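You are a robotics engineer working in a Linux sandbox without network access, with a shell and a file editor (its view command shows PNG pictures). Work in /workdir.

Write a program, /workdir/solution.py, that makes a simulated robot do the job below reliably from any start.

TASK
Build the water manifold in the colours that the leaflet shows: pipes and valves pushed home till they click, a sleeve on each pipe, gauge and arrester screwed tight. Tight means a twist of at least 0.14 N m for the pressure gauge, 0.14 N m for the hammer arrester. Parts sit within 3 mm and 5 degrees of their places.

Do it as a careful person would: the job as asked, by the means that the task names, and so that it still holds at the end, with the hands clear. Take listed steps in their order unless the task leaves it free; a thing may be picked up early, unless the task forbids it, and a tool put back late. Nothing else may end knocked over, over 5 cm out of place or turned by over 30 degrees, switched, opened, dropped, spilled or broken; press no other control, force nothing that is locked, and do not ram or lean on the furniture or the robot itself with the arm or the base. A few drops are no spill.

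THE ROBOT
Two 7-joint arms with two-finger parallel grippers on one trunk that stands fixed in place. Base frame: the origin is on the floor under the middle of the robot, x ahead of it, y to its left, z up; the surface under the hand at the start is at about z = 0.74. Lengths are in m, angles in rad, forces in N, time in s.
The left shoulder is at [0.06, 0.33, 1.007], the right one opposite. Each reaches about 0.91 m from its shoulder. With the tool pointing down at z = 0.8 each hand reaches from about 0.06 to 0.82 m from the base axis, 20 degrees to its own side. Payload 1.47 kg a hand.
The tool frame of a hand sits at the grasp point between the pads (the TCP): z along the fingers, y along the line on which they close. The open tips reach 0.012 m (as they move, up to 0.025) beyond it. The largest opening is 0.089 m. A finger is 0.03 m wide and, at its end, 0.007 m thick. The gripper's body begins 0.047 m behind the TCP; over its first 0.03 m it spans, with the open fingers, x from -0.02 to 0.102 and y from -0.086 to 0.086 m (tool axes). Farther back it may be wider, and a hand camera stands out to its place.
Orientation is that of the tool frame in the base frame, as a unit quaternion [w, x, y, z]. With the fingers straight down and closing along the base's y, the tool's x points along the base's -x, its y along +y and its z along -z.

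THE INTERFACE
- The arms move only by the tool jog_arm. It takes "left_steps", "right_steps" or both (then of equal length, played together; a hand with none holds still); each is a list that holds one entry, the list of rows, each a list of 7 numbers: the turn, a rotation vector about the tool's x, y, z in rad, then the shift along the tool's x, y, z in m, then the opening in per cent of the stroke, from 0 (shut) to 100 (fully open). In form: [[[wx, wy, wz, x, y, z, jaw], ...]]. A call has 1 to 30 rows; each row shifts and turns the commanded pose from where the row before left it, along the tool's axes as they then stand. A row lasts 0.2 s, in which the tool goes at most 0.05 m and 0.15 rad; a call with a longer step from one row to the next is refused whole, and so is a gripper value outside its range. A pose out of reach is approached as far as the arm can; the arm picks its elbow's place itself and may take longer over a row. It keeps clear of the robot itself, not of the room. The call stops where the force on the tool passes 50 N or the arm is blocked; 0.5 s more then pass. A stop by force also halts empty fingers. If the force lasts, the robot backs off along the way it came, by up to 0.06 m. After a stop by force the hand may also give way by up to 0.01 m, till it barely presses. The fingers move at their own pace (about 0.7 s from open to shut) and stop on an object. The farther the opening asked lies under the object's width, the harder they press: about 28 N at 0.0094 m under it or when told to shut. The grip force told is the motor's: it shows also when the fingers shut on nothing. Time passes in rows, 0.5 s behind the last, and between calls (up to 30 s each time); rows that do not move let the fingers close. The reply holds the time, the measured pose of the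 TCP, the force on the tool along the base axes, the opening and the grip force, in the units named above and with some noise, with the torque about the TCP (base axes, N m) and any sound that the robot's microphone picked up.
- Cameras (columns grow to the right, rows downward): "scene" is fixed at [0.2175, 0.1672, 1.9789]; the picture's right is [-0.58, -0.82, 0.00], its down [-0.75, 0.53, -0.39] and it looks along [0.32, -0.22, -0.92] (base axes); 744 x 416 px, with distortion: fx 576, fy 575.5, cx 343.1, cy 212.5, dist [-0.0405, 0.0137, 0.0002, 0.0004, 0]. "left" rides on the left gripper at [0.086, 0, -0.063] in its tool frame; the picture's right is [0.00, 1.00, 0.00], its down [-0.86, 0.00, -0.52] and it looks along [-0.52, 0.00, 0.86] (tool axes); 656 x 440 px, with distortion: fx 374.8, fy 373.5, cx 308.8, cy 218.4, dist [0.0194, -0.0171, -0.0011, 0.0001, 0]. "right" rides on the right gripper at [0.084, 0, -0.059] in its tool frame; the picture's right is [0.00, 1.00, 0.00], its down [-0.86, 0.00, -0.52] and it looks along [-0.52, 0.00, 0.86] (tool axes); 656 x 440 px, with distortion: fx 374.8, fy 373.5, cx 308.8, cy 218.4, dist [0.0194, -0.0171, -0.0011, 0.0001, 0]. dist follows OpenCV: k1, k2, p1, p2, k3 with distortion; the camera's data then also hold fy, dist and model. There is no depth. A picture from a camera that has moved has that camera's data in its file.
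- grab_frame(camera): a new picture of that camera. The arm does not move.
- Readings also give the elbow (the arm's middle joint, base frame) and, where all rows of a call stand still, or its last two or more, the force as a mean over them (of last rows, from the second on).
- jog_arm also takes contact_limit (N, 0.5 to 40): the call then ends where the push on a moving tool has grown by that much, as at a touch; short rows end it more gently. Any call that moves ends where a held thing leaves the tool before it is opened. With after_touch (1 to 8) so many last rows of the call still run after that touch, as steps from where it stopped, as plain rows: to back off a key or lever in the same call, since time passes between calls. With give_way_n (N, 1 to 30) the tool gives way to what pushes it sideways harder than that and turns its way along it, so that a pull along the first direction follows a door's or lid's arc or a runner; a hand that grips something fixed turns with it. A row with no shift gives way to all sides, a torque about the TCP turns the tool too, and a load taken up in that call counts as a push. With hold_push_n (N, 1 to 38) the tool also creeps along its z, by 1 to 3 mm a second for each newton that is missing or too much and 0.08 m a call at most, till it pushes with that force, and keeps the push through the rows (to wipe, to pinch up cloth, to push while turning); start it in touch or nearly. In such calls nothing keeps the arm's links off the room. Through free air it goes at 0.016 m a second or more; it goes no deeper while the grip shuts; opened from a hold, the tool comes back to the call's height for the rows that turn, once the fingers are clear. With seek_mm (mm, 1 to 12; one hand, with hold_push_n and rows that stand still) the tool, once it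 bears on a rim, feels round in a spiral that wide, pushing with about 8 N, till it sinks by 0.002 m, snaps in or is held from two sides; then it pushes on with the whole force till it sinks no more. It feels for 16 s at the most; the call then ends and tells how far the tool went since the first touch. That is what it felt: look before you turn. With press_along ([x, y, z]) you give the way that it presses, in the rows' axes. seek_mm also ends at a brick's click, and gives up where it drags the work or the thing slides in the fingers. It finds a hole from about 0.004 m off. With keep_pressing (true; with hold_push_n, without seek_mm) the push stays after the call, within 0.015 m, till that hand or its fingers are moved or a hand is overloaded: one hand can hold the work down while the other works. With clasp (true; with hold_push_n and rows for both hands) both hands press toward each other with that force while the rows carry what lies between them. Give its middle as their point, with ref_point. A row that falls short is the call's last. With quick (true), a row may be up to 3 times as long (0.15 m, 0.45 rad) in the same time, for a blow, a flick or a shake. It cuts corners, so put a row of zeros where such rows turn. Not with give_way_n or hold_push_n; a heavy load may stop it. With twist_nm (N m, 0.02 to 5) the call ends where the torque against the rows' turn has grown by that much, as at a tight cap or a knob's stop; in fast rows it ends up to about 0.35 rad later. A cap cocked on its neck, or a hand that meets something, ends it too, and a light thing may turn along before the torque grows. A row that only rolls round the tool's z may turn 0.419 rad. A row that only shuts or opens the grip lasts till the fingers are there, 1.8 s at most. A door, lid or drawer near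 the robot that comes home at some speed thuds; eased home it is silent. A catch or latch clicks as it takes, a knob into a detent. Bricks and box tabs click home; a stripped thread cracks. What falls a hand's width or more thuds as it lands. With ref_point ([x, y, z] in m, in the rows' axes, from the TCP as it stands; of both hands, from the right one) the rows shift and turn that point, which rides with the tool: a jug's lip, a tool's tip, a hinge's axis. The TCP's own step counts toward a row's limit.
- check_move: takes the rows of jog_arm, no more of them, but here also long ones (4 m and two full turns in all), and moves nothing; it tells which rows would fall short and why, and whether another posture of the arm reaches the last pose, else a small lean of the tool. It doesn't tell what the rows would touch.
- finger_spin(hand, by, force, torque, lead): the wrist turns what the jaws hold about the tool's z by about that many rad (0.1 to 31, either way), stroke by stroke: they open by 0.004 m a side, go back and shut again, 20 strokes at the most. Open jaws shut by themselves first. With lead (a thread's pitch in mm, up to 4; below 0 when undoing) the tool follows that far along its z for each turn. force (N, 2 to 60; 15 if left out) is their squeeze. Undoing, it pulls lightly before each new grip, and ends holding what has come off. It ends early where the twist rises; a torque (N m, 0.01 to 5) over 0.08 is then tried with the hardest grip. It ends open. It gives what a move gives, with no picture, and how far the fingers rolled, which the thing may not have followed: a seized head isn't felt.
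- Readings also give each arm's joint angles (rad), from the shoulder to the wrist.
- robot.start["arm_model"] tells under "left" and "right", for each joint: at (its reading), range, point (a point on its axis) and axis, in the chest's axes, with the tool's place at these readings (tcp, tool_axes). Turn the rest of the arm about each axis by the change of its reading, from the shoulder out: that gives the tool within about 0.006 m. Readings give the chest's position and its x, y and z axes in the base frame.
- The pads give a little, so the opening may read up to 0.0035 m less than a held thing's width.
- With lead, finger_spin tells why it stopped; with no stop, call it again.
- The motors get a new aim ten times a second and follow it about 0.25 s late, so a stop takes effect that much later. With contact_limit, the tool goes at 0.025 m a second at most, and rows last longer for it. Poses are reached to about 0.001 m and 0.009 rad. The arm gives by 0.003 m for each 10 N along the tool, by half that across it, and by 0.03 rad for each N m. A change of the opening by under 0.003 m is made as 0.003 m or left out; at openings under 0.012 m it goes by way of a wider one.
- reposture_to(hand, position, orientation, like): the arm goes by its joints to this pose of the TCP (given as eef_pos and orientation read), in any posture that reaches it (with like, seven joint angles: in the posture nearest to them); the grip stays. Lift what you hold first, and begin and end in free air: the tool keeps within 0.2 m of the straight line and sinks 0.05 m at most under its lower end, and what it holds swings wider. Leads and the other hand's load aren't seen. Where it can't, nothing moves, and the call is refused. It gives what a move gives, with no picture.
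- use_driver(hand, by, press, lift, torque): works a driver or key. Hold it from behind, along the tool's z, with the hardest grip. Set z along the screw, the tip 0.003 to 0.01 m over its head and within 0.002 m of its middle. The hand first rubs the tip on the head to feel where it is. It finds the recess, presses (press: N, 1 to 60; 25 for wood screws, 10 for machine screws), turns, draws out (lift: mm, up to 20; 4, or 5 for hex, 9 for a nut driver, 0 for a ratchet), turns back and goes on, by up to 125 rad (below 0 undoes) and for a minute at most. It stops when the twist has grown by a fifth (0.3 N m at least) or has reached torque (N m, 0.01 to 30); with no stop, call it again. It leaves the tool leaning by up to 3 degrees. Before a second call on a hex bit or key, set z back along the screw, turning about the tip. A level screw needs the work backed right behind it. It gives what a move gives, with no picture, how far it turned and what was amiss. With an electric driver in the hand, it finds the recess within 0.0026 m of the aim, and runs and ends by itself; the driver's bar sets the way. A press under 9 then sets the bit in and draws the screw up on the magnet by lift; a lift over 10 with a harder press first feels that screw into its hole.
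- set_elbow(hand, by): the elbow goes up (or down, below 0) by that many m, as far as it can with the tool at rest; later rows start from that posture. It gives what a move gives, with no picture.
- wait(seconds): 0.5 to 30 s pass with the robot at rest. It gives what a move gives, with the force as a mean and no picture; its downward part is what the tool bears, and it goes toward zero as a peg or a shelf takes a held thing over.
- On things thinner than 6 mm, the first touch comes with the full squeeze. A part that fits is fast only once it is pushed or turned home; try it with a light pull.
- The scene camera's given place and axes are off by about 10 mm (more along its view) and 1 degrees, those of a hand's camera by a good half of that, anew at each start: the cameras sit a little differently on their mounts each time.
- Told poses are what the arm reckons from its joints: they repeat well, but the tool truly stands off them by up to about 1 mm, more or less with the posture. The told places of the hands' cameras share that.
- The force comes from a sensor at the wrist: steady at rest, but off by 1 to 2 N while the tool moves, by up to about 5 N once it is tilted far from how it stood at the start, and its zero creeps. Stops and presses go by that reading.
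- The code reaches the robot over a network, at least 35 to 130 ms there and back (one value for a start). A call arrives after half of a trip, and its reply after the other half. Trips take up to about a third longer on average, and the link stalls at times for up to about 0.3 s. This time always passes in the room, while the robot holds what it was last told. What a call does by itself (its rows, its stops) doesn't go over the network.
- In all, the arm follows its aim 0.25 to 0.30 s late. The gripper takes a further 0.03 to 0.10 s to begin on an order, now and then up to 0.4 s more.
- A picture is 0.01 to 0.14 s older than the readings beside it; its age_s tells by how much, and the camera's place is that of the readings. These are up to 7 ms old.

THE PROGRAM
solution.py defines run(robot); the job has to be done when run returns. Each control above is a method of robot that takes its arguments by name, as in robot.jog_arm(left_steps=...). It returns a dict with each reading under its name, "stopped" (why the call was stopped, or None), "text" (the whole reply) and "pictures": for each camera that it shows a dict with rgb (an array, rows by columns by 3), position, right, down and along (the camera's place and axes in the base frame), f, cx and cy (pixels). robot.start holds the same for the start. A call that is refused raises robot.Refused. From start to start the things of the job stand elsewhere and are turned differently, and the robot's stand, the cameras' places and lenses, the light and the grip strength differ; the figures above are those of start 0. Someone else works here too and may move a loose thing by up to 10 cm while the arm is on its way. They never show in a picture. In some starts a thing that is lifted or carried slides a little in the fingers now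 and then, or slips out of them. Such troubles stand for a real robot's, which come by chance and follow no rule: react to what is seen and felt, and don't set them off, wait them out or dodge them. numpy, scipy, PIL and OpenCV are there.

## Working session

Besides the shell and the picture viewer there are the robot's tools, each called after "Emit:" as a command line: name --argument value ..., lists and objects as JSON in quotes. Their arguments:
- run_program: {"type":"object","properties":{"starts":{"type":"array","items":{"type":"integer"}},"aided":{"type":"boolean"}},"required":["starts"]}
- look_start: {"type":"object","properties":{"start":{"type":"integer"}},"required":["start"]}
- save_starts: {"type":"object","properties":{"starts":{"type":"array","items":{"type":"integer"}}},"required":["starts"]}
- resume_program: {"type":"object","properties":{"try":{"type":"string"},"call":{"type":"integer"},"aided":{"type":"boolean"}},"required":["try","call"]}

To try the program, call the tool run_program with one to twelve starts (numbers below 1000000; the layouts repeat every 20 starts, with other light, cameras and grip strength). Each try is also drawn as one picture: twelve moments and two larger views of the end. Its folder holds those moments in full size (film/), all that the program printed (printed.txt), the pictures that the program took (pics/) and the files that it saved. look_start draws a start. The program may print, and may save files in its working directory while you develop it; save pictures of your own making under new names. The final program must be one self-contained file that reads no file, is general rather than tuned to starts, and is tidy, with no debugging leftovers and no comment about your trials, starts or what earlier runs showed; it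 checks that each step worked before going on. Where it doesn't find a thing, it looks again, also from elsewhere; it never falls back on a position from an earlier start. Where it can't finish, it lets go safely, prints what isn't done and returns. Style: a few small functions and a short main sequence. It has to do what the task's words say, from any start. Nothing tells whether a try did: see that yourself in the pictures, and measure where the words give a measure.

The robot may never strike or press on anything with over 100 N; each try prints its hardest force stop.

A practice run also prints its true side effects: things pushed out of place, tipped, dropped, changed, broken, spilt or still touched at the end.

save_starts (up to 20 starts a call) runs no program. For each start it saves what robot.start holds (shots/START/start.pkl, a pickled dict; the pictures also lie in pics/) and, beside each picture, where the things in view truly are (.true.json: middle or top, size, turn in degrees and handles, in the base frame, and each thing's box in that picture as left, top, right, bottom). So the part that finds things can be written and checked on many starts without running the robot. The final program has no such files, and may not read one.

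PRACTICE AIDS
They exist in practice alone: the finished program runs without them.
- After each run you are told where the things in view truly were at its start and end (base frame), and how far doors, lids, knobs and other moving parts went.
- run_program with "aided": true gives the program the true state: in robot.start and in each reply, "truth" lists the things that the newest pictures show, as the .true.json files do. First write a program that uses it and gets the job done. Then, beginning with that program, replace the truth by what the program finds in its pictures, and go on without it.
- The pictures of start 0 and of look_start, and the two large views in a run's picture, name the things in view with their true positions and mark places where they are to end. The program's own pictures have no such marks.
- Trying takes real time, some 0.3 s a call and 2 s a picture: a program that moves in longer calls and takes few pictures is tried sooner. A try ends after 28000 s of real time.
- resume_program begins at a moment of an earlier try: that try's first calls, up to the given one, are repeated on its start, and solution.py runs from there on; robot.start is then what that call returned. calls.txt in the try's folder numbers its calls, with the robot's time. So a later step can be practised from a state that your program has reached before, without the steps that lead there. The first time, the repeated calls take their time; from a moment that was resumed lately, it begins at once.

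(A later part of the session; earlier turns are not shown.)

```bash
cd /workdir; ls -R runs/003_start0; cut -c1-600 runs/003_start0/printed.txt; cat runs/003_start0/calls.txt | cut -c1-300
```

```text
runs/003_start0:
calls.txt
film
film.png
pics
printed.txt
solution.py

runs/003_start0/film:
00_0s.png
01_0s.png
02_5s.png
03_5s.png
04_5s.png
05_10s.png
06_10s.png
07_11s.png
08_11s.png
09_11s.png
10_11s.png
11_11s.png

runs/003_start0/pics:
000_left.json
000_left.png
000_right.json
000_right.png
000_scene.json
000_scene.png
002_right.json
002_right.png
005_right.json
005_right.png
007_right.json
007_right.png
009_right.json
009_right.png
012_right.json
012_right.png
013_scene.json
013_scene.png
[{'name': 'marker sleeve', 'centre': [0.749, 0.05, 0.75], 'size': [0.024, 0.022, 0.02], 'yaw': 14.0, 'tilt': 0, 'foot_top_z': [0.74, 0.76]}, {'name': 'marker sleeve', 'centre': [0.396, -0.01, 0.75], 'size': [0.024, 0.022, 0.02], 'yaw': -22.0, 'tilt': 0, 'foot_top_z': [0.74, 0.76]}, {'name': 'marker sleeve', 'centre': [0.823, 0.088, 0.75], 'size': [0.024, 0.022, 0.02], 'yaw': -155.0, 'tilt': 0, 'foot_top_z': [0.74, 0.76]}, {'name': 'marker sleeve', 'centre': [0.478, 0.125, 0.75], 'size': [0.024, 0.022, 0.02], 'yaw': 135.0, 'tilt': 0, 'foot_top_z': [0.74, 0.76]}, {'name': 'marker sleeve', 'centr
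['Refused', 'start']
right go [ 0.62 -0.1   1.  ] err [-0.1 -2.8 -0.6] [ 0.    0.   -0.11] None [-1.972, -0.935, 1.703, 1.274, 0.929, 1.642, 3.056] []
time: 2.8
left_eef_pos: [0.5103, 0.5825, 0.9924]
left_orientation: [0.0, 0.0, 1.0, 0.0]
left_wrist_force: [-0.2, 0.1, 0.0]
left_torque: [-0.01, -0.03, 0.0]
left_opening: 0.089
left_finger_force: 0.0
left_joint angles: [-0.028, 0.159, -0.52, 1.798, 0.084, 1.208, 2.569]
left_elbow: [0.1511, 0.3592, 1.2891]
right_eef_pos: [0.6199, -0.1028, 0.9994]
right_orientation: [0.0, 0.0, 1.0, 0.001]
right_wrist_force: [0.5, -0.2, 0.0]
right_torque: [0.03, 0.07, 0.0]
right_opening: 0.089
right_finger_force: 0.1
right_joint angles: [-1.972, -0.935, 1.703, 1.274, 0.929, 1.642, 3.056]
right_elbow: [0.2019, -0.129, 1.1752]
right joints allow a turn about the tool's z of: [0.0, -6.283]
chest position: [0.0, 0.0002, 1.007]
chest axes: [[1.0, 0.0, 0.0], [0.0, 1.0, 0.0], [0.0, 0.0, 1.0]]
[{'name': 'marker sleeve', 'centre': [0.749, 0.05, 0.75], 'size': [0.024, 0.022, 0.02], 'yaw': 14.0, 'tilt': 0, 'foot_top_z': [0.74, 0.76]}, {'name': 'marker sleeve', 'centre': [0.396, -0.01, 0.75], 'size': [0.024, 0.022, 0.02], 'yaw': -22.0, 'tilt': 0, 'foot_top_z': [0.74, 0.76]}, {'name': 'marker sleeve', 'centre': [0.823, 0.088, 0.75], 'size': [0.024, 0.022, 0.02], 'yaw': -155.0, 'tilt': 0, 'foot_top_z': [0.74, 0.76]}, {'name': 'marker sleeve', 'centre': [0.478, 0.125, 0.75], 'size': [0.024, 0.022, 0.02], 'yaw': 135.0, 'tilt': 0, 'foot_top_z': [0.74, 0.76]}, {'name': 'marker sleeve', 'centr
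dict_keys(['stopped', 'text', 'taken', 'truth', 'pictures']) taken
right go [ 0.76 -0.07  0.92] err [ 0.5 -0.8 -0.8] [-0.36 -0.06  0.01] None [-1.943, -1.23, 1.777, 1.379, 1.279, 0.85, 2.983] []
right go [0.76 0.05 0.92] err [ -0.3 -80.1  -0.8] [ 0.03 -0.06 -0.11] None [-1.939, -1.489, 1.473, 1.269, 1.566, 1.089, 3.063] []
right go [ 0.76 -0.18  0.92] err [ -0.3 -80.2  -0.3] [ 0.03 -0.06 -0.11] None [-2.051, -1.386, 1.525, 1.641, 1.724, 1.101, 2.51] []
right go [ 0.72 -0.07  0.95] err [  0.  -81.   -0.4] [-0.01 -0.06 -0.36] None [-1.815, -1.396, 1.445, 1.686, 1.614, 1.117, 2.724] []
1 2.8 s jog_arm
2 2.9 s grab_frame
3 5.4 s jog_arm
4 5.6 s grab_frame
5 7.0 s jog_arm
6 7.1 s grab_frame
7 9.1 s jog_arm
8 9.2 s grab_frame
9 10.4 s jog_arm
10 10.5 s grab_frame
11 10.6 s grab_frame
```

View /workdir/runs/003_start0/film.png

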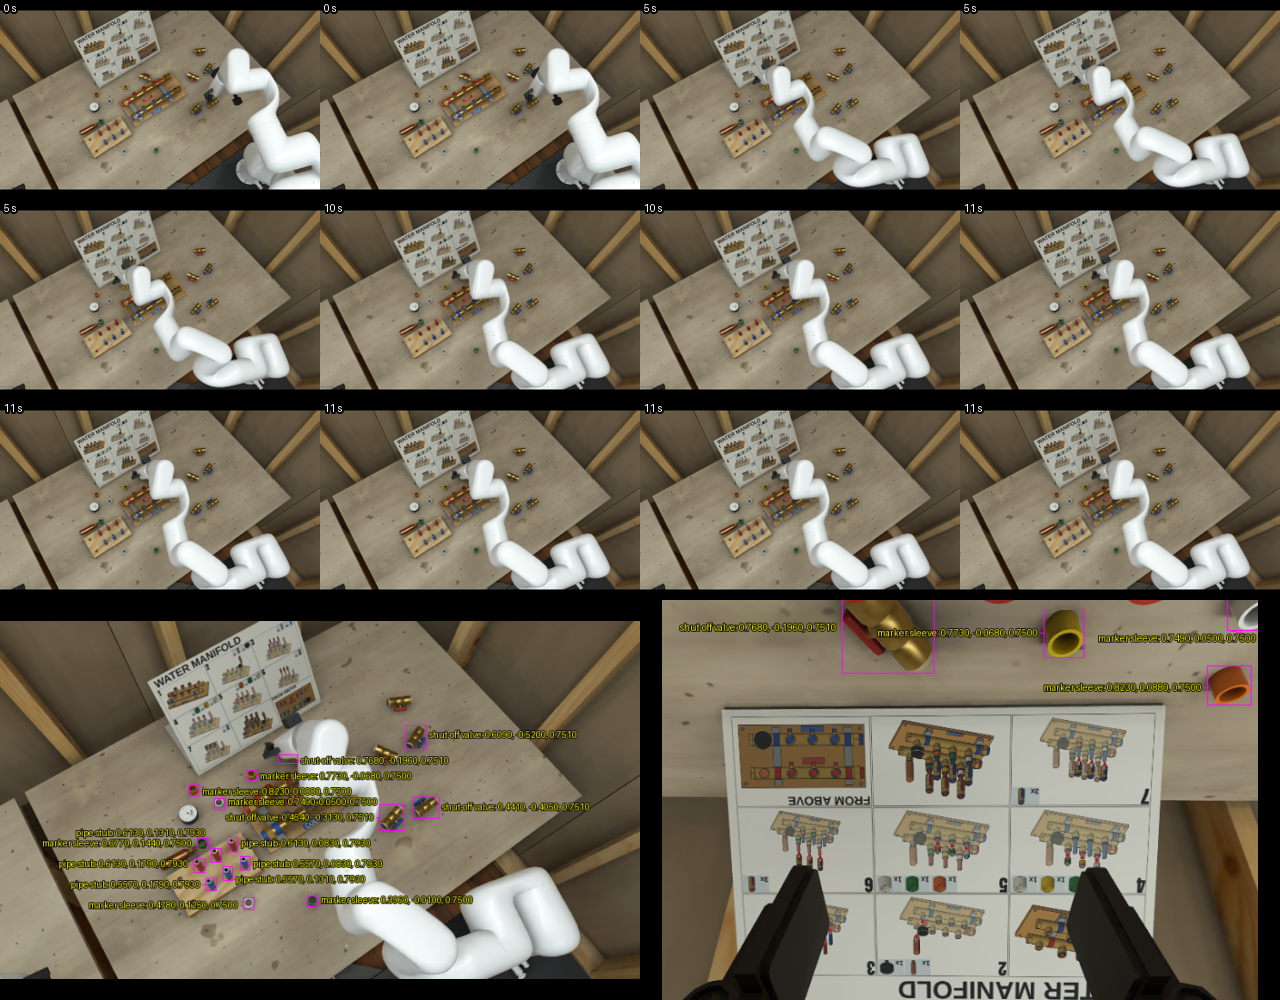

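View /workdir/runs/002_start1/pics/000_right.png

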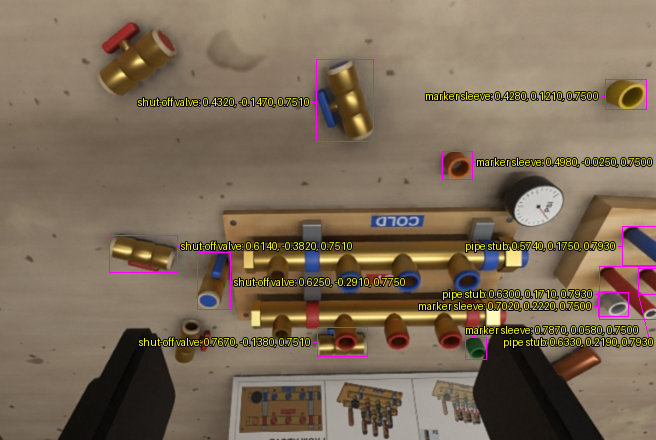

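```bash
cd /workdir; python3 -c "
import cv2,numpy as np
for n in ['005','007','009']:
    im=cv2.imread(f'runs/003_start0/pics/{n}_right.png')[::-1,::-1]
    cv2.imwrite(f'tmp/l{n}.png',cv2.resize(im,None,fx=2.5,fy=2.5,interpolation=cv2.INTER_CUBIC))
"
```

```text
(no output)
```

View /workdir/tmp/l005.png

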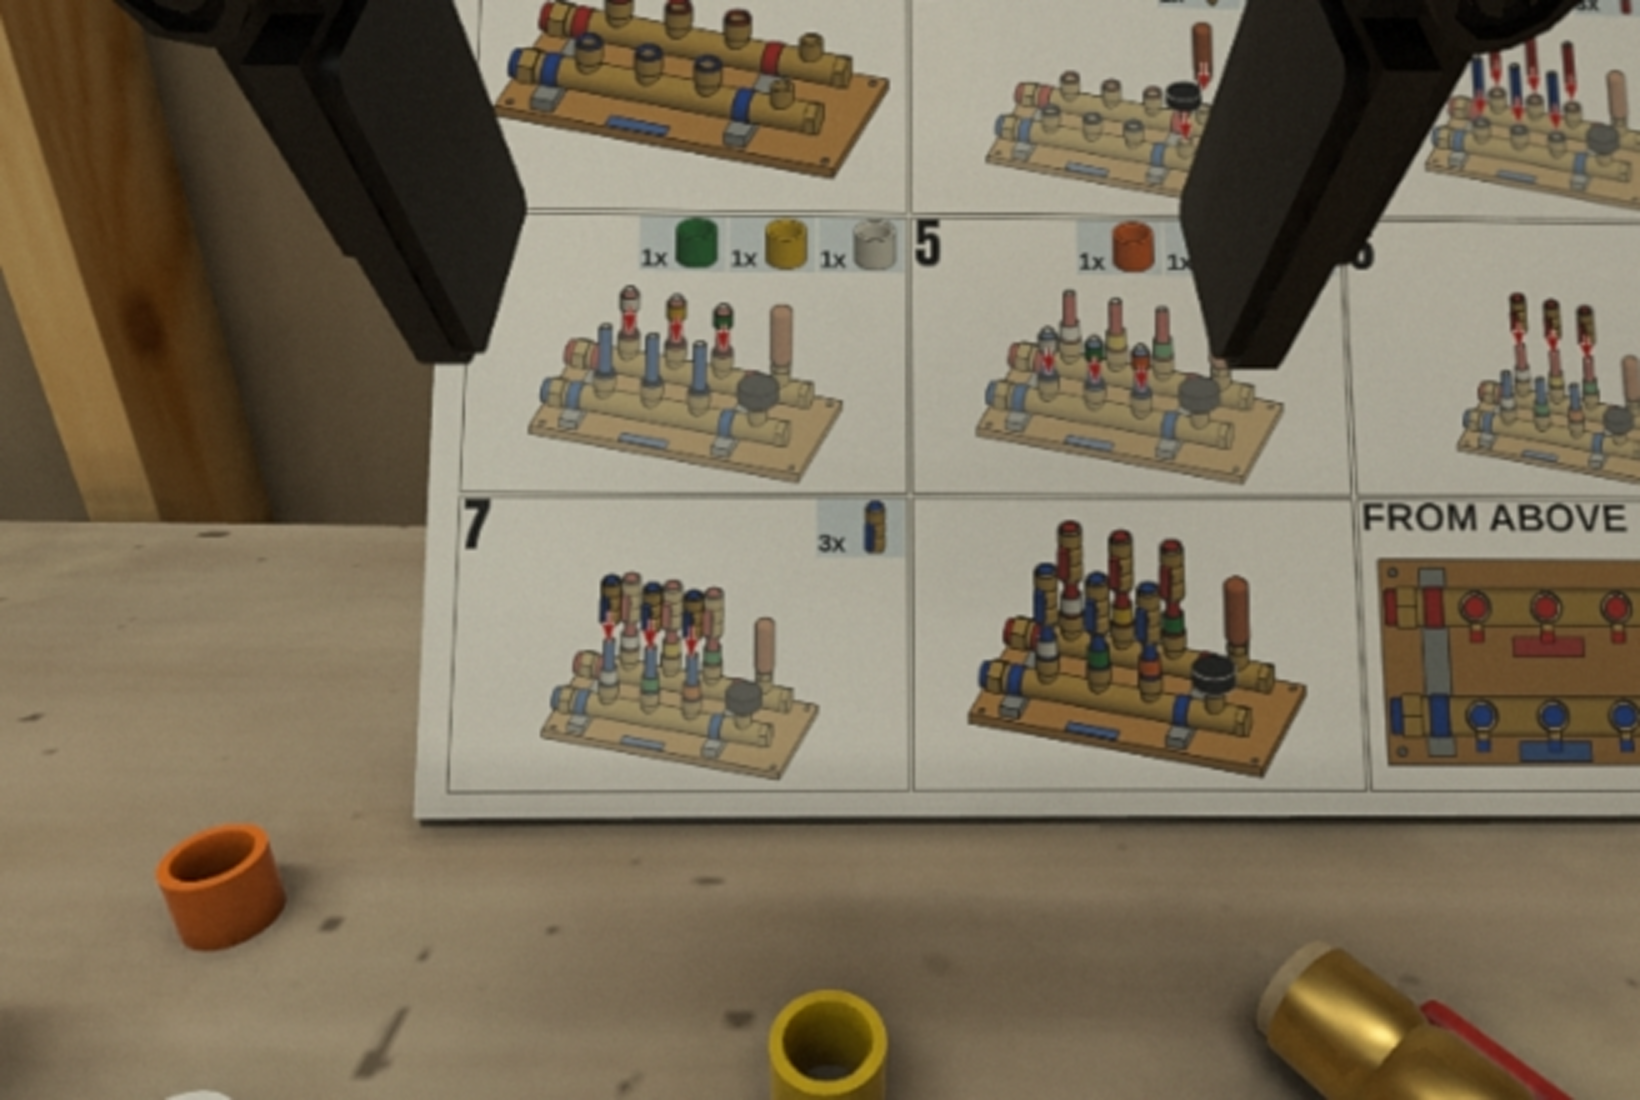

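```bash
cd /workdir; python3 -c "import torch" ; python3 -c "import numba"; python3 -c "import sklearn"; python3 -c "import matplotlib"; python3 -c "import mujoco"; which gcc; python3 --version
python3 -c "
import pickle,numpy as np
from scipy.spatial.transform import Rotation as Rot
np.set_printoptions(precision=4,suppress=True)
for i in range(20):
    d=pickle.load(open(f'shots/{i}/start.pkl','rb'))
    s=''
    for h in ('left','right'):
        q=d[h+'_orientation'];R=Rot.from_quat([*q[1:],q[0]]).as_matrix();p=d['pictures'][h]
        s+=str(R.T@(p['position']-d[h+'_eef_pos']))+str(R.T@p['along'])+str((p['f'],p['fy'],p['cx'],p['cy'],p['dist'][0]))
    print(i,s, d['arm_model']['left']['point'][0])
"

```

```text
Python 3.13.15
0 [ 0.0859  0.0009 -0.0629][-0.5161 -0.0001  0.8566](374.8, 373.5, 308.8, 218.4, np.float64(0.0194))[ 0.0834 -0.0006 -0.0591][-0.5163 -0.0008  0.8564](374.8, 373.5, 308.8, 218.4, np.float64(0.0194)) [0.06, 0.33, 0.0]
1 [ 0.085   0.0008 -0.0628][-0.5181 -0.0006  0.8553](374.8, 373.5, 308.8, 218.4, np.float64(0.0194))[ 0.0867 -0.0006 -0.0633][-0.5173  0.0011  0.8557](374.8, 373.5, 308.8, 218.4, np.float64(0.0194)) [0.06, 0.33, 0.0]
2 [ 0.0857  0.0001 -0.0629][-0.5179  0.0002  0.8554](374.8, 373.5, 308.8, 218.4, np.float64(0.0194))[ 0.0867 -0.0003 -0.063 ][-0.5175  0.0012  0.8557](374.8, 373.5, 308.8, 218.4, np.float64(0.0194)) [0.06, 0.33, 0.0]
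3 [ 0.0858  0.0009 -0.0628][-0.5179  0.0013  0.8555](374.8, 373.5, 308.8, 218.4, np.float64(0.0194))[ 0.0866 -0.0007 -0.063 ][-0.5171  0.0021  0.8559](374.8, 373.5, 308.8, 218.4, np.float64(0.0194)) [0.06, 0.33, 0.0]
4 [ 0.0871  0.0008 -0.0629][-0.5174 -0.0006  0.8557](374.8, 373.5, 308.8, 218.4, np.float64(0.0194))[ 0.0857 -0.0002 -0.0632][-0.5169  0.0004  0.856 ](374.8, 373.5, 308.8, 218.4, np.float64(0.0194)) [0.06, 0.33, 0.0]
5 [ 0.0849  0.0001 -0.0629][-0.5155 -0.0001  0.857 ](374.8, 373.5, 308.8, 218.4, np.float64(0.0194))[ 0.0851  0.0001 -0.0601][-0.5158  0.0006  0.8567](374.8, 373.5, 308.8, 218.4, np.float64(0.0194)) [0.06, 0.33, 0.0]
6 [ 0.0854  0.0004 -0.0629][-0.5179 -0.0012  0.8555](374.8, 373.5, 308.8, 218.4, np.float64(0.0194))[ 0.0866 -0.0005 -0.0636][-0.5172 -0.0009  0.8559](374.8, 373.5, 308.8, 218.4, np.float64(0.0194)) [0.06, 0.33, 0.0]
7 [ 0.0862  0.0002 -0.0622][-0.5175  0.0003  0.8557](374.8, 373.5, 308.8, 218.4, np.float64(0.0194))[ 0.0866 -0.0001 -0.0635][-0.5171  0.0005  0.8559](374.8, 373.5, 308.8, 218.4, np.float64(0.0194)) [0.06, 0.33, 0.0]
8 [ 0.0855 -0.0011 -0.0628][-0.5169  0.0009  0.8561](374.8, 373.5, 308.8, 218.4, np.float64(0.0194))[ 0.0865  0.0006 -0.063 ][-0.5173  0.0001  0.8558](374.8, 373.5, 308.8, 218.4, np.float64(0.0194)) [0.06, 0.33, 0.0]
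9 [ 0.0876  0.0001 -0.063 ][-0.5177 -0.0006  0.8556](374.8, 373.5, 308.8, 218.4, np.float64(0.0194))[ 0.0856  0.0002 -0.0632][-0.5181  0.0003  0.8553](374.8, 373.5, 308.8, 218.4, np.float64(0.0194)) [0.06, 0.33, 0.0]
10 [ 0.0869  0.0008 -0.0631][-0.5184  0.      0.8552](374.8, 373.5, 308.8, 218.4, np.float64(0.0194))[ 0.0859 -0.0004 -0.0631][-0.5192  0.0006  0.8546](374.8, 373.5, 308.8, 218.4, np.float64(0.0194)) [0.06, 0.33, 0.0]
11 [ 0.0864  0.0013 -0.0627][-0.5176  0.0008  0.8556](374.8, 373.5, 308.8, 218.4, np.float64(0.0194))[ 0.086  -0.0006 -0.0632][-0.517   0.0023  0.856 ](374.8, 373.5, 308.8, 218.4, np.float64(0.0194)) [0.06, 0.33, 0.0]
12 [ 0.087   0.0008 -0.0631][-0.5153  0.0015  0.857 ](374.8, 373.5, 308.8, 218.4, np.float64(0.0194))[ 0.0858 -0.0003 -0.0636][-0.5157  0.0007  0.8567](374.8, 373.5, 308.8, 218.4, np.float64(0.0194)) [0.06, 0.33, 0.0]
13 [ 0.0867 -0.0013 -0.0628][-0.5158 -0.0002  0.8568](374.8, 373.5, 308.8, 218.4, np.float64(0.0194))[ 0.086   0.0004 -0.0629][-0.5163 -0.0009  0.8564](374.8, 373.5, 308.8, 218.4, np.float64(0.0194)) [0.06, 0.33, 0.0]
14 [ 0.0874 -0.0007 -0.0629][-0.5176 -0.0001  0.8557](374.8, 373.5, 308.8, 218.4, np.float64(0.0194))[ 0.0853  0.0006 -0.0632][-0.5175  0.0006  0.8557](374.8, 373.5, 308.8, 218.4, np.float64(0.0194)) [0.06, 0.33, 0.0]
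15 [ 0.0876 -0.0003 -0.063 ][-0.5163  0.0008  0.8564](374.8, 373.5, 308.8, 218.4, np.float64(0.0194))[ 0.0856  0.0002 -0.0631][-0.5171  0.0007  0.8559](374.8, 373.5, 308.8, 218.4, np.float64(0.0194)) [0.06, 0.33, 0.0]
16 [ 0.0866 -0.0013 -0.0631][-0.5173 -0.0032  0.8558](374.8, 373.5, 308.8, 218.4, np.float64(0.0194))[ 0.086   0.0005 -0.0633][-0.5162 -0.0026  0.8565](374.8, 373.5, 308.8, 218.4, np.float64(0.0194)) [0.06, 0.33, 0.0]
17 [ 0.0858 -0.0012 -0.0629][-0.5161 -0.0006  0.8565](374.8, 373.5, 308.8, 218.4, np.float64(0.0194))[ 0.0862  0.0006 -0.0633][-0.5166 -0.001   0.8562](374.8, 373.5, 308.8, 218.4, np.float64(0.0194)) [0.06, 0.33, 0.0]
18 [ 0.0875  0.0004 -0.0634][-0.5164 -0.0003  0.8564](374.8, 373.5, 308.8, 218.4, np.float64(0.0194))[ 0.0853 -0.0001 -0.0633][-0.5168  0.0001  0.8562](374.8, 373.5, 308.8, 218.4, np.float64(0.0194)) [0.06, 0.33, 0.0]
19 [ 0.0848 -0.0003 -0.0631][-0.5191 -0.0005  0.8548](374.8, 373.5, 308.8, 218.4, np.float64(0.0194))[ 0.088  0.    -0.063][-0.5175 -0.0005  0.8556](374.8, 373.5, 308.8, 218.4, np.float64(0.0194)) [0.06, 0.33, 0.0]Traceback (most recent call last):
  File "<string>", line 1, in <module>
    import torch
ModuleNotFoundError: No module named 'torch'
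Traceback (most recent call last):
  File "<string>", line 1, in <module>
    import numba
ModuleNotFoundError: No module named 'numba'
Traceback (most recent call last):
  File "<string>", line 1, in <module>
    import sklearn
ModuleNotFoundError: No module named 'sklearn'
Traceback (most recent call last):
  File "<string>", line 1, in <module>
    import matplotlib
ModuleNotFoundError: No module named 'matplotlib'
which: no gcc in (/usr/local/sbin:/usr/local/bin:/usr/sbin:/usr/bin:/sbin:/bin)
```

```bash
cd /workdir; cat > dev/kin.py <<'EOF'
import numpy as np, cv2, pickle
from scipy.spatial.transform import Rotation as Rot
np.set_printoptions(precision=4, suppress=True, linewidth=160)

def unit(v):
    v = np.asarray(v, float)
    return v / np.linalg.norm(v, axis=-1, keepdims=True)

def turn(v):
    return Rot.from_rotvec(v).as_matrix()

def rot_of(q):
    return Rot.from_quat([q[1], q[2], q[3], q[0]]).as_matrix()

def quat_of(R):
    x, y, z, w = Rot.from_matrix(R).as_quat()
    return [float(w), float(x), float(y), float(z)]

def tool(z, x):
    z = unit(z); x = np.asarray(x, float); x = unit(x - z * (x @ z))
    return np.column_stack([x, np.cross(z, x), z])

class Chain:
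    def __init__(s, start, hand):
        m = start['arm_model'][hand]
        C, o = np.array(start['chest axes']).T, np.array(start['chest position'])
        s.at, s.range = np.array(m['at']), np.array(m['range'])
        s.points = np.array(m['point']) @ C.T + o
        s.axes = unit(np.array(m['axis']) @ C.T)
        s.tcp = C @ m['tcp'] + o
        s.R = Rot.from_matrix(C @ np.array(m['tool_axes']).T).as_matrix()
    def fk(s, q):
        q = np.atleast_2d(q); n = len(q)
        R, t = np.tile(np.eye(3), (n, 1, 1)), np.zeros((n, 3))
        P, A = [], []
        for j in range(7):
            P.append(R @ s.points[j] + t); A.append(R @ s.axes[j])
            R = R @ turn(np.outer(q[:, j] - s.at[j], s.axes[j]))
            t = P[-1] - R @ s.points[j]
        return R @ s.tcp + t, R @ s.R, np.stack(P, 1), np.stack(A, 1)
    def ik(s, p, R, q0, rest=None, iters=60):
        q = np.array(np.broadcast_to(q0, (len(p), 7)), float)
        lo, hi = s.range[:, 0] + .08, s.range[:, 1] - .08
        for it in range(iters):
            pp, RR, P, A = s.fk(q)
            e = np.hstack([p - pp, .3 * Rot.from_matrix(R @ RR.transpose(0, 2, 1)).as_rotvec()])
            J = np.concatenate([np.cross(A, pp[:, None] - P), .3 * A], 2).transpose(0, 2, 1)
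            Ji = J.transpose(0, 2, 1) @ np.linalg.inv(J @ J.transpose(0, 2, 1) + (3e-3 if it < iters - 15 else 1e-4) * np.eye(6))
            dq = (Ji @ e[..., None])[..., 0]
            if rest is not None and it < iters - 15:
                g = .2 * (rest - q)
                dq += g - (Ji @ J @ g[..., None])[..., 0]
            q = np.clip(q + dq / np.maximum(1, np.abs(dq).max(1, keepdims=True) / .4), lo, hi)
        return q, np.linalg.norm(e, axis=1)
EOF
cat > tmp/t.py <<'EOF'
import sys; sys.path.insert(0,'dev')
from kin import *
import time
for i in (0,1,5):
  d=pickle.load(open(f'shots/{i}/start.pkl','rb'))
  for h in ('left','right'):
    c=Chain(d,h)
    p,R,P,A=c.fk(np.zeros(7)); print(h,p,R[0].ravel()); 
    if i==0: print(P[0],A[0])
d=pickle.load(open(f'shots/0/start.pkl','rb'))
for h,y in (('left',.2),('right',-.2)):
    c=Chain(d,h)
    t=time.time()
    print(c.ik(np.array([[.5,y,1.]]),tool([0,0,-1],[1,0,0])[None],[0,0,0,1.5,0,1.5,0],np.array([0,0,0,1.5,0,1.5,0])),time.time()-t)
EOF
python3 tmp/t.py; cat runs/003_start0/pics/002_right.json
```

```text
left [[-0.0409  0.3302  1.8893]] [-1.     -0.0001  0.0001  0.0001 -1.     -0.      0.0001 -0.      1.    ]
[[ 0.0601  0.3302  1.007 ]
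 [ 0.0601  0.3302  1.007 ]
 [ 0.06    0.3302  1.3   ]
 [ 0.1126  0.3302  1.3   ]
 [ 0.0351  0.3302  1.6425]
 [ 0.0351  0.3302  1.6425]
 [-0.0409  0.3302  1.7395]] [[ 0.      0.     -1.    ]
 [ 0.0001  1.      0.    ]
 [-0.0001 -0.     -1.    ]
 [ 0.0001  1.      0.    ]
 [ 0.      0.     -1.    ]
 [ 0.0001  1.      0.    ]
 [-0.0001  0.     -1.    ]]
right [[-0.0411 -0.3299  1.8894]] [-1.     -0.0003 -0.0001  0.0003 -1.     -0.0001 -0.0001 -0.0001  1.    ]
[[ 0.0599 -0.3298  1.007 ]
 [ 0.0599 -0.3298  1.007 ]
 [ 0.0599 -0.3298  1.3   ]
 [ 0.1124 -0.3299  1.3   ]
 [ 0.0349 -0.3299  1.6426]
 [ 0.0349 -0.3299  1.6426]
 [-0.0411 -0.3299  1.7396]] [[ 0.      0.      1.    ]
 [ 0.0001  1.      0.    ]
 [-0.      0.      1.    ]
 [ 0.0002  1.      0.    ]
 [-0.     -0.      1.    ]
 [ 0.0002  1.      0.0001]
 [-0.0001 -0.0001  1.    ]]
left [[-0.0409  0.33    1.8891]] [-1.     -0.0002 -0.      0.0002 -1.      0.0001 -0.      0.0001  1.    ]
right [[-0.041 -0.33   1.889]] [-1.     -0.0002  0.      0.0002 -1.      0.0001  0.      0.0001  1.    ]
left [[-0.041   0.3302  1.8891]] [-1.     -0.0001 -0.0001  0.0001 -1.     -0.     -0.0001 -0.      1.    ]
right [[-0.0409 -0.3298  1.8893]] [-1.     -0.0001 -0.0001  0.0001 -1.      0.0001 -0.0001  0.0001  1.    ]
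(array([[ 0.1351, -0.0566,  0.149 ,  2.0086,  0.009 ,  1.1889,  0.2805]]), array([0.])) 0.01571369171142578
(array([[ 0.1349, -0.0563,  0.1487,  2.0081,  0.0091,  1.1893,  0.2799]]), array([0.])) 0.01508641242980957
{"position": [0.5362, -0.1035, 1.0583], "right": [-0.0005, 1.0, 0.0015], "down": [0.8562, -0.0004, 0.5166], "along": [0.5166, 0.0016, -0.8562], "f": 374.8, "cx": 308.8, "cy": 218.4, "fy": 373.5, "dist": [0.0194, -0.0171, -0.0011, 0.0001, 0], "model": "radial", "age_s": 0.031}
```

```bash
cd /workdir; cat > dev/arm.py <<'EOF'

REST = np.array([0, 0, 0, 1.5, 0, 1.2, 0.])
LOG = []
class Arm:
    def __init__(s, robot, name):
        s.robot, s.name = robot, name
        s.chain = Chain(robot.start, name) if 'arm_model' in robot.start else Chain(pickle.load(open('/workdir/shots/0/start.pkl','rb')), name)
        s.jaw = robot.start[name + '_opening'] / .089 * 100
        s.jaw = min(100, s.jaw)
        s.take(robot.start)
    def take(s, r):
        s.r = r
        s.p = np.array(r[s.name + '_eef_pos']); s.R = rot_of(r[s.name + '_orientation']); s.q = np.array(r[s.name + '_joint angles'])
        s.F = np.array(r[s.name + '_wrist_force']); s.T = np.array(r[s.name + '_torque']); s.open = r[s.name + '_opening']
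        return r
    def extra(s):
        return [l for l in s.r['text'].split('\n') if not l.startswith(('left_', 'right_', 'chest', 'time'))]
    def rows(s, p, R, jaw, step=0.045, tstep=0.14):
        rv = Rot.from_matrix(s.R.T @ R).as_rotvec()
        n = int(max(1, np.ceil(np.linalg.norm(p - s.p) / step), np.ceil(np.linalg.norm(rv) / tstep)))
        out = []; Rk = s.R
        for k in range(n):
            out.append([*(rv / n), *(Rk.T @ (p - s.p) / n), jaw])
            Rk = Rk @ turn(rv / n)
        return [[float(v) for v in r] for r in out]
    def report(s, tag, p, R):
        print(f"{s.r['time']:.1f}", s.name, tag, np.round(s.p, 4), 'err', np.round((s.p - p) * 1000, 1), np.round(np.degrees(Rot.from_matrix(s.R @ R.T).as_rotvec()), 2), 'F', s.F, s.T, 'o', s.open, s.r[s.name+'_finger_force'], np.round(s.q, 2), s.r['stopped'], s.extra())
    def jog(s, rows, **kw):
        return s.take(s.robot.jog_arm(**{s.name + '_steps': [rows]}, **kw))
    def go(s, p=None, R=None, jaw=None, step=0.045, still=0, **kw):
        p = s.p if p is None else np.array(p, float); R = s.R if R is None else R
        s.jaw = s.jaw if jaw is None else jaw
        rows = s.rows(p, R, s.jaw, step) + [[0]*6+[s.jaw]]*still
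        for i in range(0, len(rows), 30):
            s.jog(rows[i:i + 30], **kw)
            if s.r['stopped']: break
        s.report('go', p, R)
        return s.r
    def grip(s, w):
        s.jaw = w / .089 * 100
        s.jog([[0] * 6 + [s.jaw]]); s.report('grip', s.p, s.R)
    def post(s, p, R, q0=REST):
        p = np.array(p, float)
        q, e = s.chain.ik(p[None], R[None], q0, REST)
        print('ik', q, e)
        try:
            s.take(s.robot.reposture_to(hand=s.name, position=p.tolist(), orientation=quat_of(R), like=q[0].tolist()))
        except s.robot.Refused as ex:
            print('REFUSED', ex); return False
        s.report('post', p, R); return True
    def shot(s, tag=''):
        pic = s.robot.grab_frame(camera=s.name)['pictures'][s.name]
        pic = dict(pic, p=s.p, R=s.R, open=s.open, hand=s.name, tag=tag)
        LOG.append(pic); pickle.dump(LOG, open('log.pkl', 'wb'))
        return pic

def lean(yaw, tilt):
    o = np.array([np.cos(yaw), np.sin(yaw), 0])
    return tool(o * np.sin(tilt) + [0, 0, -np.cos(tilt)], o * np.cos(tilt) + [0, 0, np.sin(tilt)])
def view(target, yaw, tilt, dist):
    R = lean(np.radians(yaw), np.radians(tilt))
    along = R @ [-.516, 0, .857]; up = R @ [.857, 0, .516]
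    return np.array(target) - dist * unit(along + .15 * up) - R @ [.086, 0, -.063], R
EOF
cat dev/kin.py dev/arm.py > solution.py; cat >> solution.py <<'EOF'

def run(robot):
    R = Arm(robot, 'right'); L = Arm(robot, 'left')
    print(robot.check_move(right_steps=[[[0,0,0,-0.5,0,0,100],[0,0,1.5,0,0,0,100]]])['text'])
    R.post(*view([.55, -.33, .74], 0, 31, .42)); R.shot()
    for a in [([.75, -.3, .74], 0, 35, .42), ([.65, -.1, .78], 20, 31, .36), ([.65, -.1, .78], 90, 31, .34), ([.62, -.1, .78], -40, 10, .30), ([.65, -.1, .78], 20, 60, .30),
              ([.65, -.1, .78], 0, 31, .24), ([.65, -.2, .78], 0, 31, .2),([.65, -.2, .78], 0, 65, .22),([.65, -.2, .78], 80, 65, .22),
              ([.454, -.313, .75], 0, 31, .18), ([.454, -.313, .75], 70, 60, .19), ([.454, -.313, .75], -70, 60, .19), ([.454, -.313, .75], 0, -10, .19)]:
        R.go(*view(*a)); R.shot()
    R.go(*view([.55, -.33, .74], 0, 31, .42))
    for w in (.06, .03, 0):
        R.grip(w); R.shot()
    L.post(*view([.55, .33, .74], 0, 31, .42)); L.shot()
    for a in [([.72, .2, .74], -10, 35, .42), ([.6, .16, .78], -20, 31, .3), ([.6, .16, .78], -90, 31, .3), ([.6, .16, .78], 40, 10, .30), ([.6, .16, .78], -20, 60, .26),
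              ([.785, .135, .76], -10, 40, .19),([.785, .135, .76], -50, 65, .19),([.785, .135, .76], 0, 70, .19), ([.69, .21, .75], 0, 31, .2), ([.69, .21, .75], -60, 50, .2),
              ([.478, .125, .75], -20, 31, .17), ([.478, .125, .75], -20, 60, .17)]:
        L.go(*view(*a)); L.shot()
    L.go(*view([.55, .33, .74], 0, 31, .42))
    for w in (.06, .03, 0):
        L.grip(w); L.shot()
EOF
```

```text
(no output)
```

Emit:
run_program --starts '[0]'

```text
start 0: the program ran to its end; ended at 90 s after 69 calls; force stops 1, the hardest at 61 N; side effects: none; picture: runs/004_start0/film.png
truly, at the start (base frame, m): marker sleeve middle [0.749, 0.05, 0.75], turned 14.0 degrees; marker sleeve middle [0.396, -0.01, 0.75], turned -22.0 degrees; marker sleeve middle [0.823, 0.088, 0.75], turned -155.0 degrees; marker sleeve middle [0.478, 0.125, 0.75], turned 135.0 degrees; marker sleeve middle [0.773, -0.068, 0.75], turned 179.0 degrees; marker sleeve middle [0.677, 0.144, 0.75], turned -56.0 degrees; pipe stub middle [0.557, 0.179, 0.793], turned -90.0 degrees; pipe stub middle [0.557, 0.131, 0.793], turned -90.0 degrees; pipe stub middle [0.557, 0.083, 0.793], turned -90.0 degrees; pipe stub middle [0.613, 0.179, 0.793], turned -90.0 degrees; pipe stub middle [0.613, 0.131, 0.793], turned -90.0 degrees; pipe stub middle [0.613, 0.083, 0.793], turned -90.0 degrees; shut-off valve middle [0.441, -0.405, 0.751], turned 2.0 degrees; shut-off valve middle [0.609, -0.52, 0.751], turned -158.0 degrees; shut-off valve middle [0.454, -0.313, 0.751], turned -167.0 degrees; shut-off valve middle [0.768, -0.196, 0.751], turned -58.0 degrees
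truly, at the end (base frame, m): marker sleeve middle [0.749, 0.05, 0.75], turned 14.0 degrees; marker sleeve middle [0.396, -0.01, 0.75], turned -22.0 degrees; marker sleeve middle [0.823, 0.088, 0.75], turned -155.0 degrees; marker sleeve middle [0.478, 0.125, 0.75], turned 135.0 degrees; marker sleeve middle [0.773, -0.068, 0.75], turned 179.0 degrees; marker sleeve middle [0.677, 0.144, 0.75], turned -56.0 degrees; pipe stub middle [0.543, 0.142, 0.793], turned -91.0 degrees; pipe stub middle [0.543, 0.094, 0.793], turned -86.0 degrees; pipe stub middle [0.544, 0.046, 0.793], turned -90.0 degrees; pipe stub middle [0.599, 0.142, 0.793], turned -78.0 degrees; pipe stub middle [0.599, 0.094, 0.793], turned -95.0 degrees; pipe stub middle [0.599, 0.046, 0.793], turned -88.0 degrees; shut-off valve middle [0.441, -0.405, 0.751], turned 2.0 degrees; shut-off valve middle [0.609, -0.52, 0.751], turned -158.0 degrees; shut-off valve middle [0.454, -0.313, 0.751], turned -167.0 degrees; shut-off valve middle [0.768, -0.196, 0.751], turned -58.0 degrees
left joints allow a turn about the tool's z of: [2.793, -5.061]", 'stops so far: 1, the hardest at 61 N', 'stopped in row 6 (left hand): the force on the tool passed its limit at 61 N (the readings are from after the stop); the commanded pose is now the measured one']
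74.1 left go [0.6192 0.2168 0.8493] err [-0.   6.8 -0.2] [ 1.23 -3.33  2.01] F [-0.2  0.4 -0.1] [-0.03 -0.02 -0.02] o 0.089 0.1 [ 2.97 -0.57 -2.42  1.92  1.78 -0.62 -1.62] None ["left joints allow a turn about the tool's z of: [1.396, -4.712]", 'stops so far: 1, the hardest at 61 N']
76.6 left go [0.6412 0.2959 0.8212] err [ 0.9 -0.1  0.1] [-0.07  0.46 -0.11] F [ 0.   0.2 -0.1] [-0.03 -0.01  0.  ] o 0.089 0.1 [ 2.16 -0.74 -2.2   2.05  0.67  0.42 -1.91] None ["left joints allow a turn about the tool's z of: [2.269, -5.236]", 'stops so far: 1, the hardest at 61 N']
79.3 left go [0.4148 0.1472 0.8187] err [-0.9 -0.5 -1.1] [-0.08 -0.22 -0.1 ] F [ 0.3  0.1 -0.1] [-0.02  0.03 -0.01] o 0.089 0.2 [ 2.45 -0.78 -1.6   2.68  1.28 -0.94 -1.22] None ["left joints allow a turn about the tool's z of: [4.712, -4.538]", 'stops so far: 1, the hardest at 61 N']
82.7 left go [0.3903 0.1563 0.7781] err [-1.4 -0.1 -0.8] [0.11 0.35 0.35] F [-0.1  0.1 -0.1] [-0.01 -0.02  0.  ] o 0.089 0.1 [ 1.39  1.   -0.61  2.94  0.24 -1.47  0.78] None ["left joints allow a turn about the tool's z of: [2.618, -3.142]", 'stops so far: 1, the hardest at 61 N']
85.8 left go [0.4462 0.3301 1.0583] err [-0.6  0.1  1.2] [ 0.31 -0.1  -0.27] F [-0.1  0.1  0. ] [-0.01 -0.01  0.  ] o 0.089 0.0 [-0.41 -0.78  0.35  2.59  0.41  0.78 -0.32] None ["left joints allow a turn about the tool's z of: [3.84, -3.84]", 'stops so far: 1, the hardest at 61 N']
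87.1 left grip [0.4464 0.3301 1.0585] err [0. 0. 0.] [0. 0. 0.] F [ 0.   0.3 -0.1] [-0.05  0.   -0.02] o 0.0602 0.1 [-0.41 -0.78  0.35  2.6   0.42  0.77 -0.32] None ["left joints allow a turn about the tool's z of: [3.84, -3.84]", 'stops so far: 1, the hardest at 61 N']
88.4 left grip [0.4464 0.3301 1.0584] err [0. 0. 0.] [0. 0. 0.] F [ 0.   0.2 -0.1] [-0.04  0.   -0.02] o 0.0301 0.1 [-0.41 -0.78  0.35  2.6   0.42  0.77 -0.32] None ["left joints allow a turn about the tool's z of: [3.84, -3.84]", 'stops so far: 1, the hardest at 61 N']
90.0 left grip [0.4464 0.3301 1.0584] err [0. 0. 0.] [0. 0. 0.] F [ 0.1  0.2 -0.1] [-0.04  0.01 -0.01] o 0.0 22.9 [-0.41 -0.78  0.35  2.6   0.42  0.77 -0.32] None ["left joints allow a turn about the tool's z of: [3.84, -3.84]", 'stops so far: 1, the hardest at 61 N']
```

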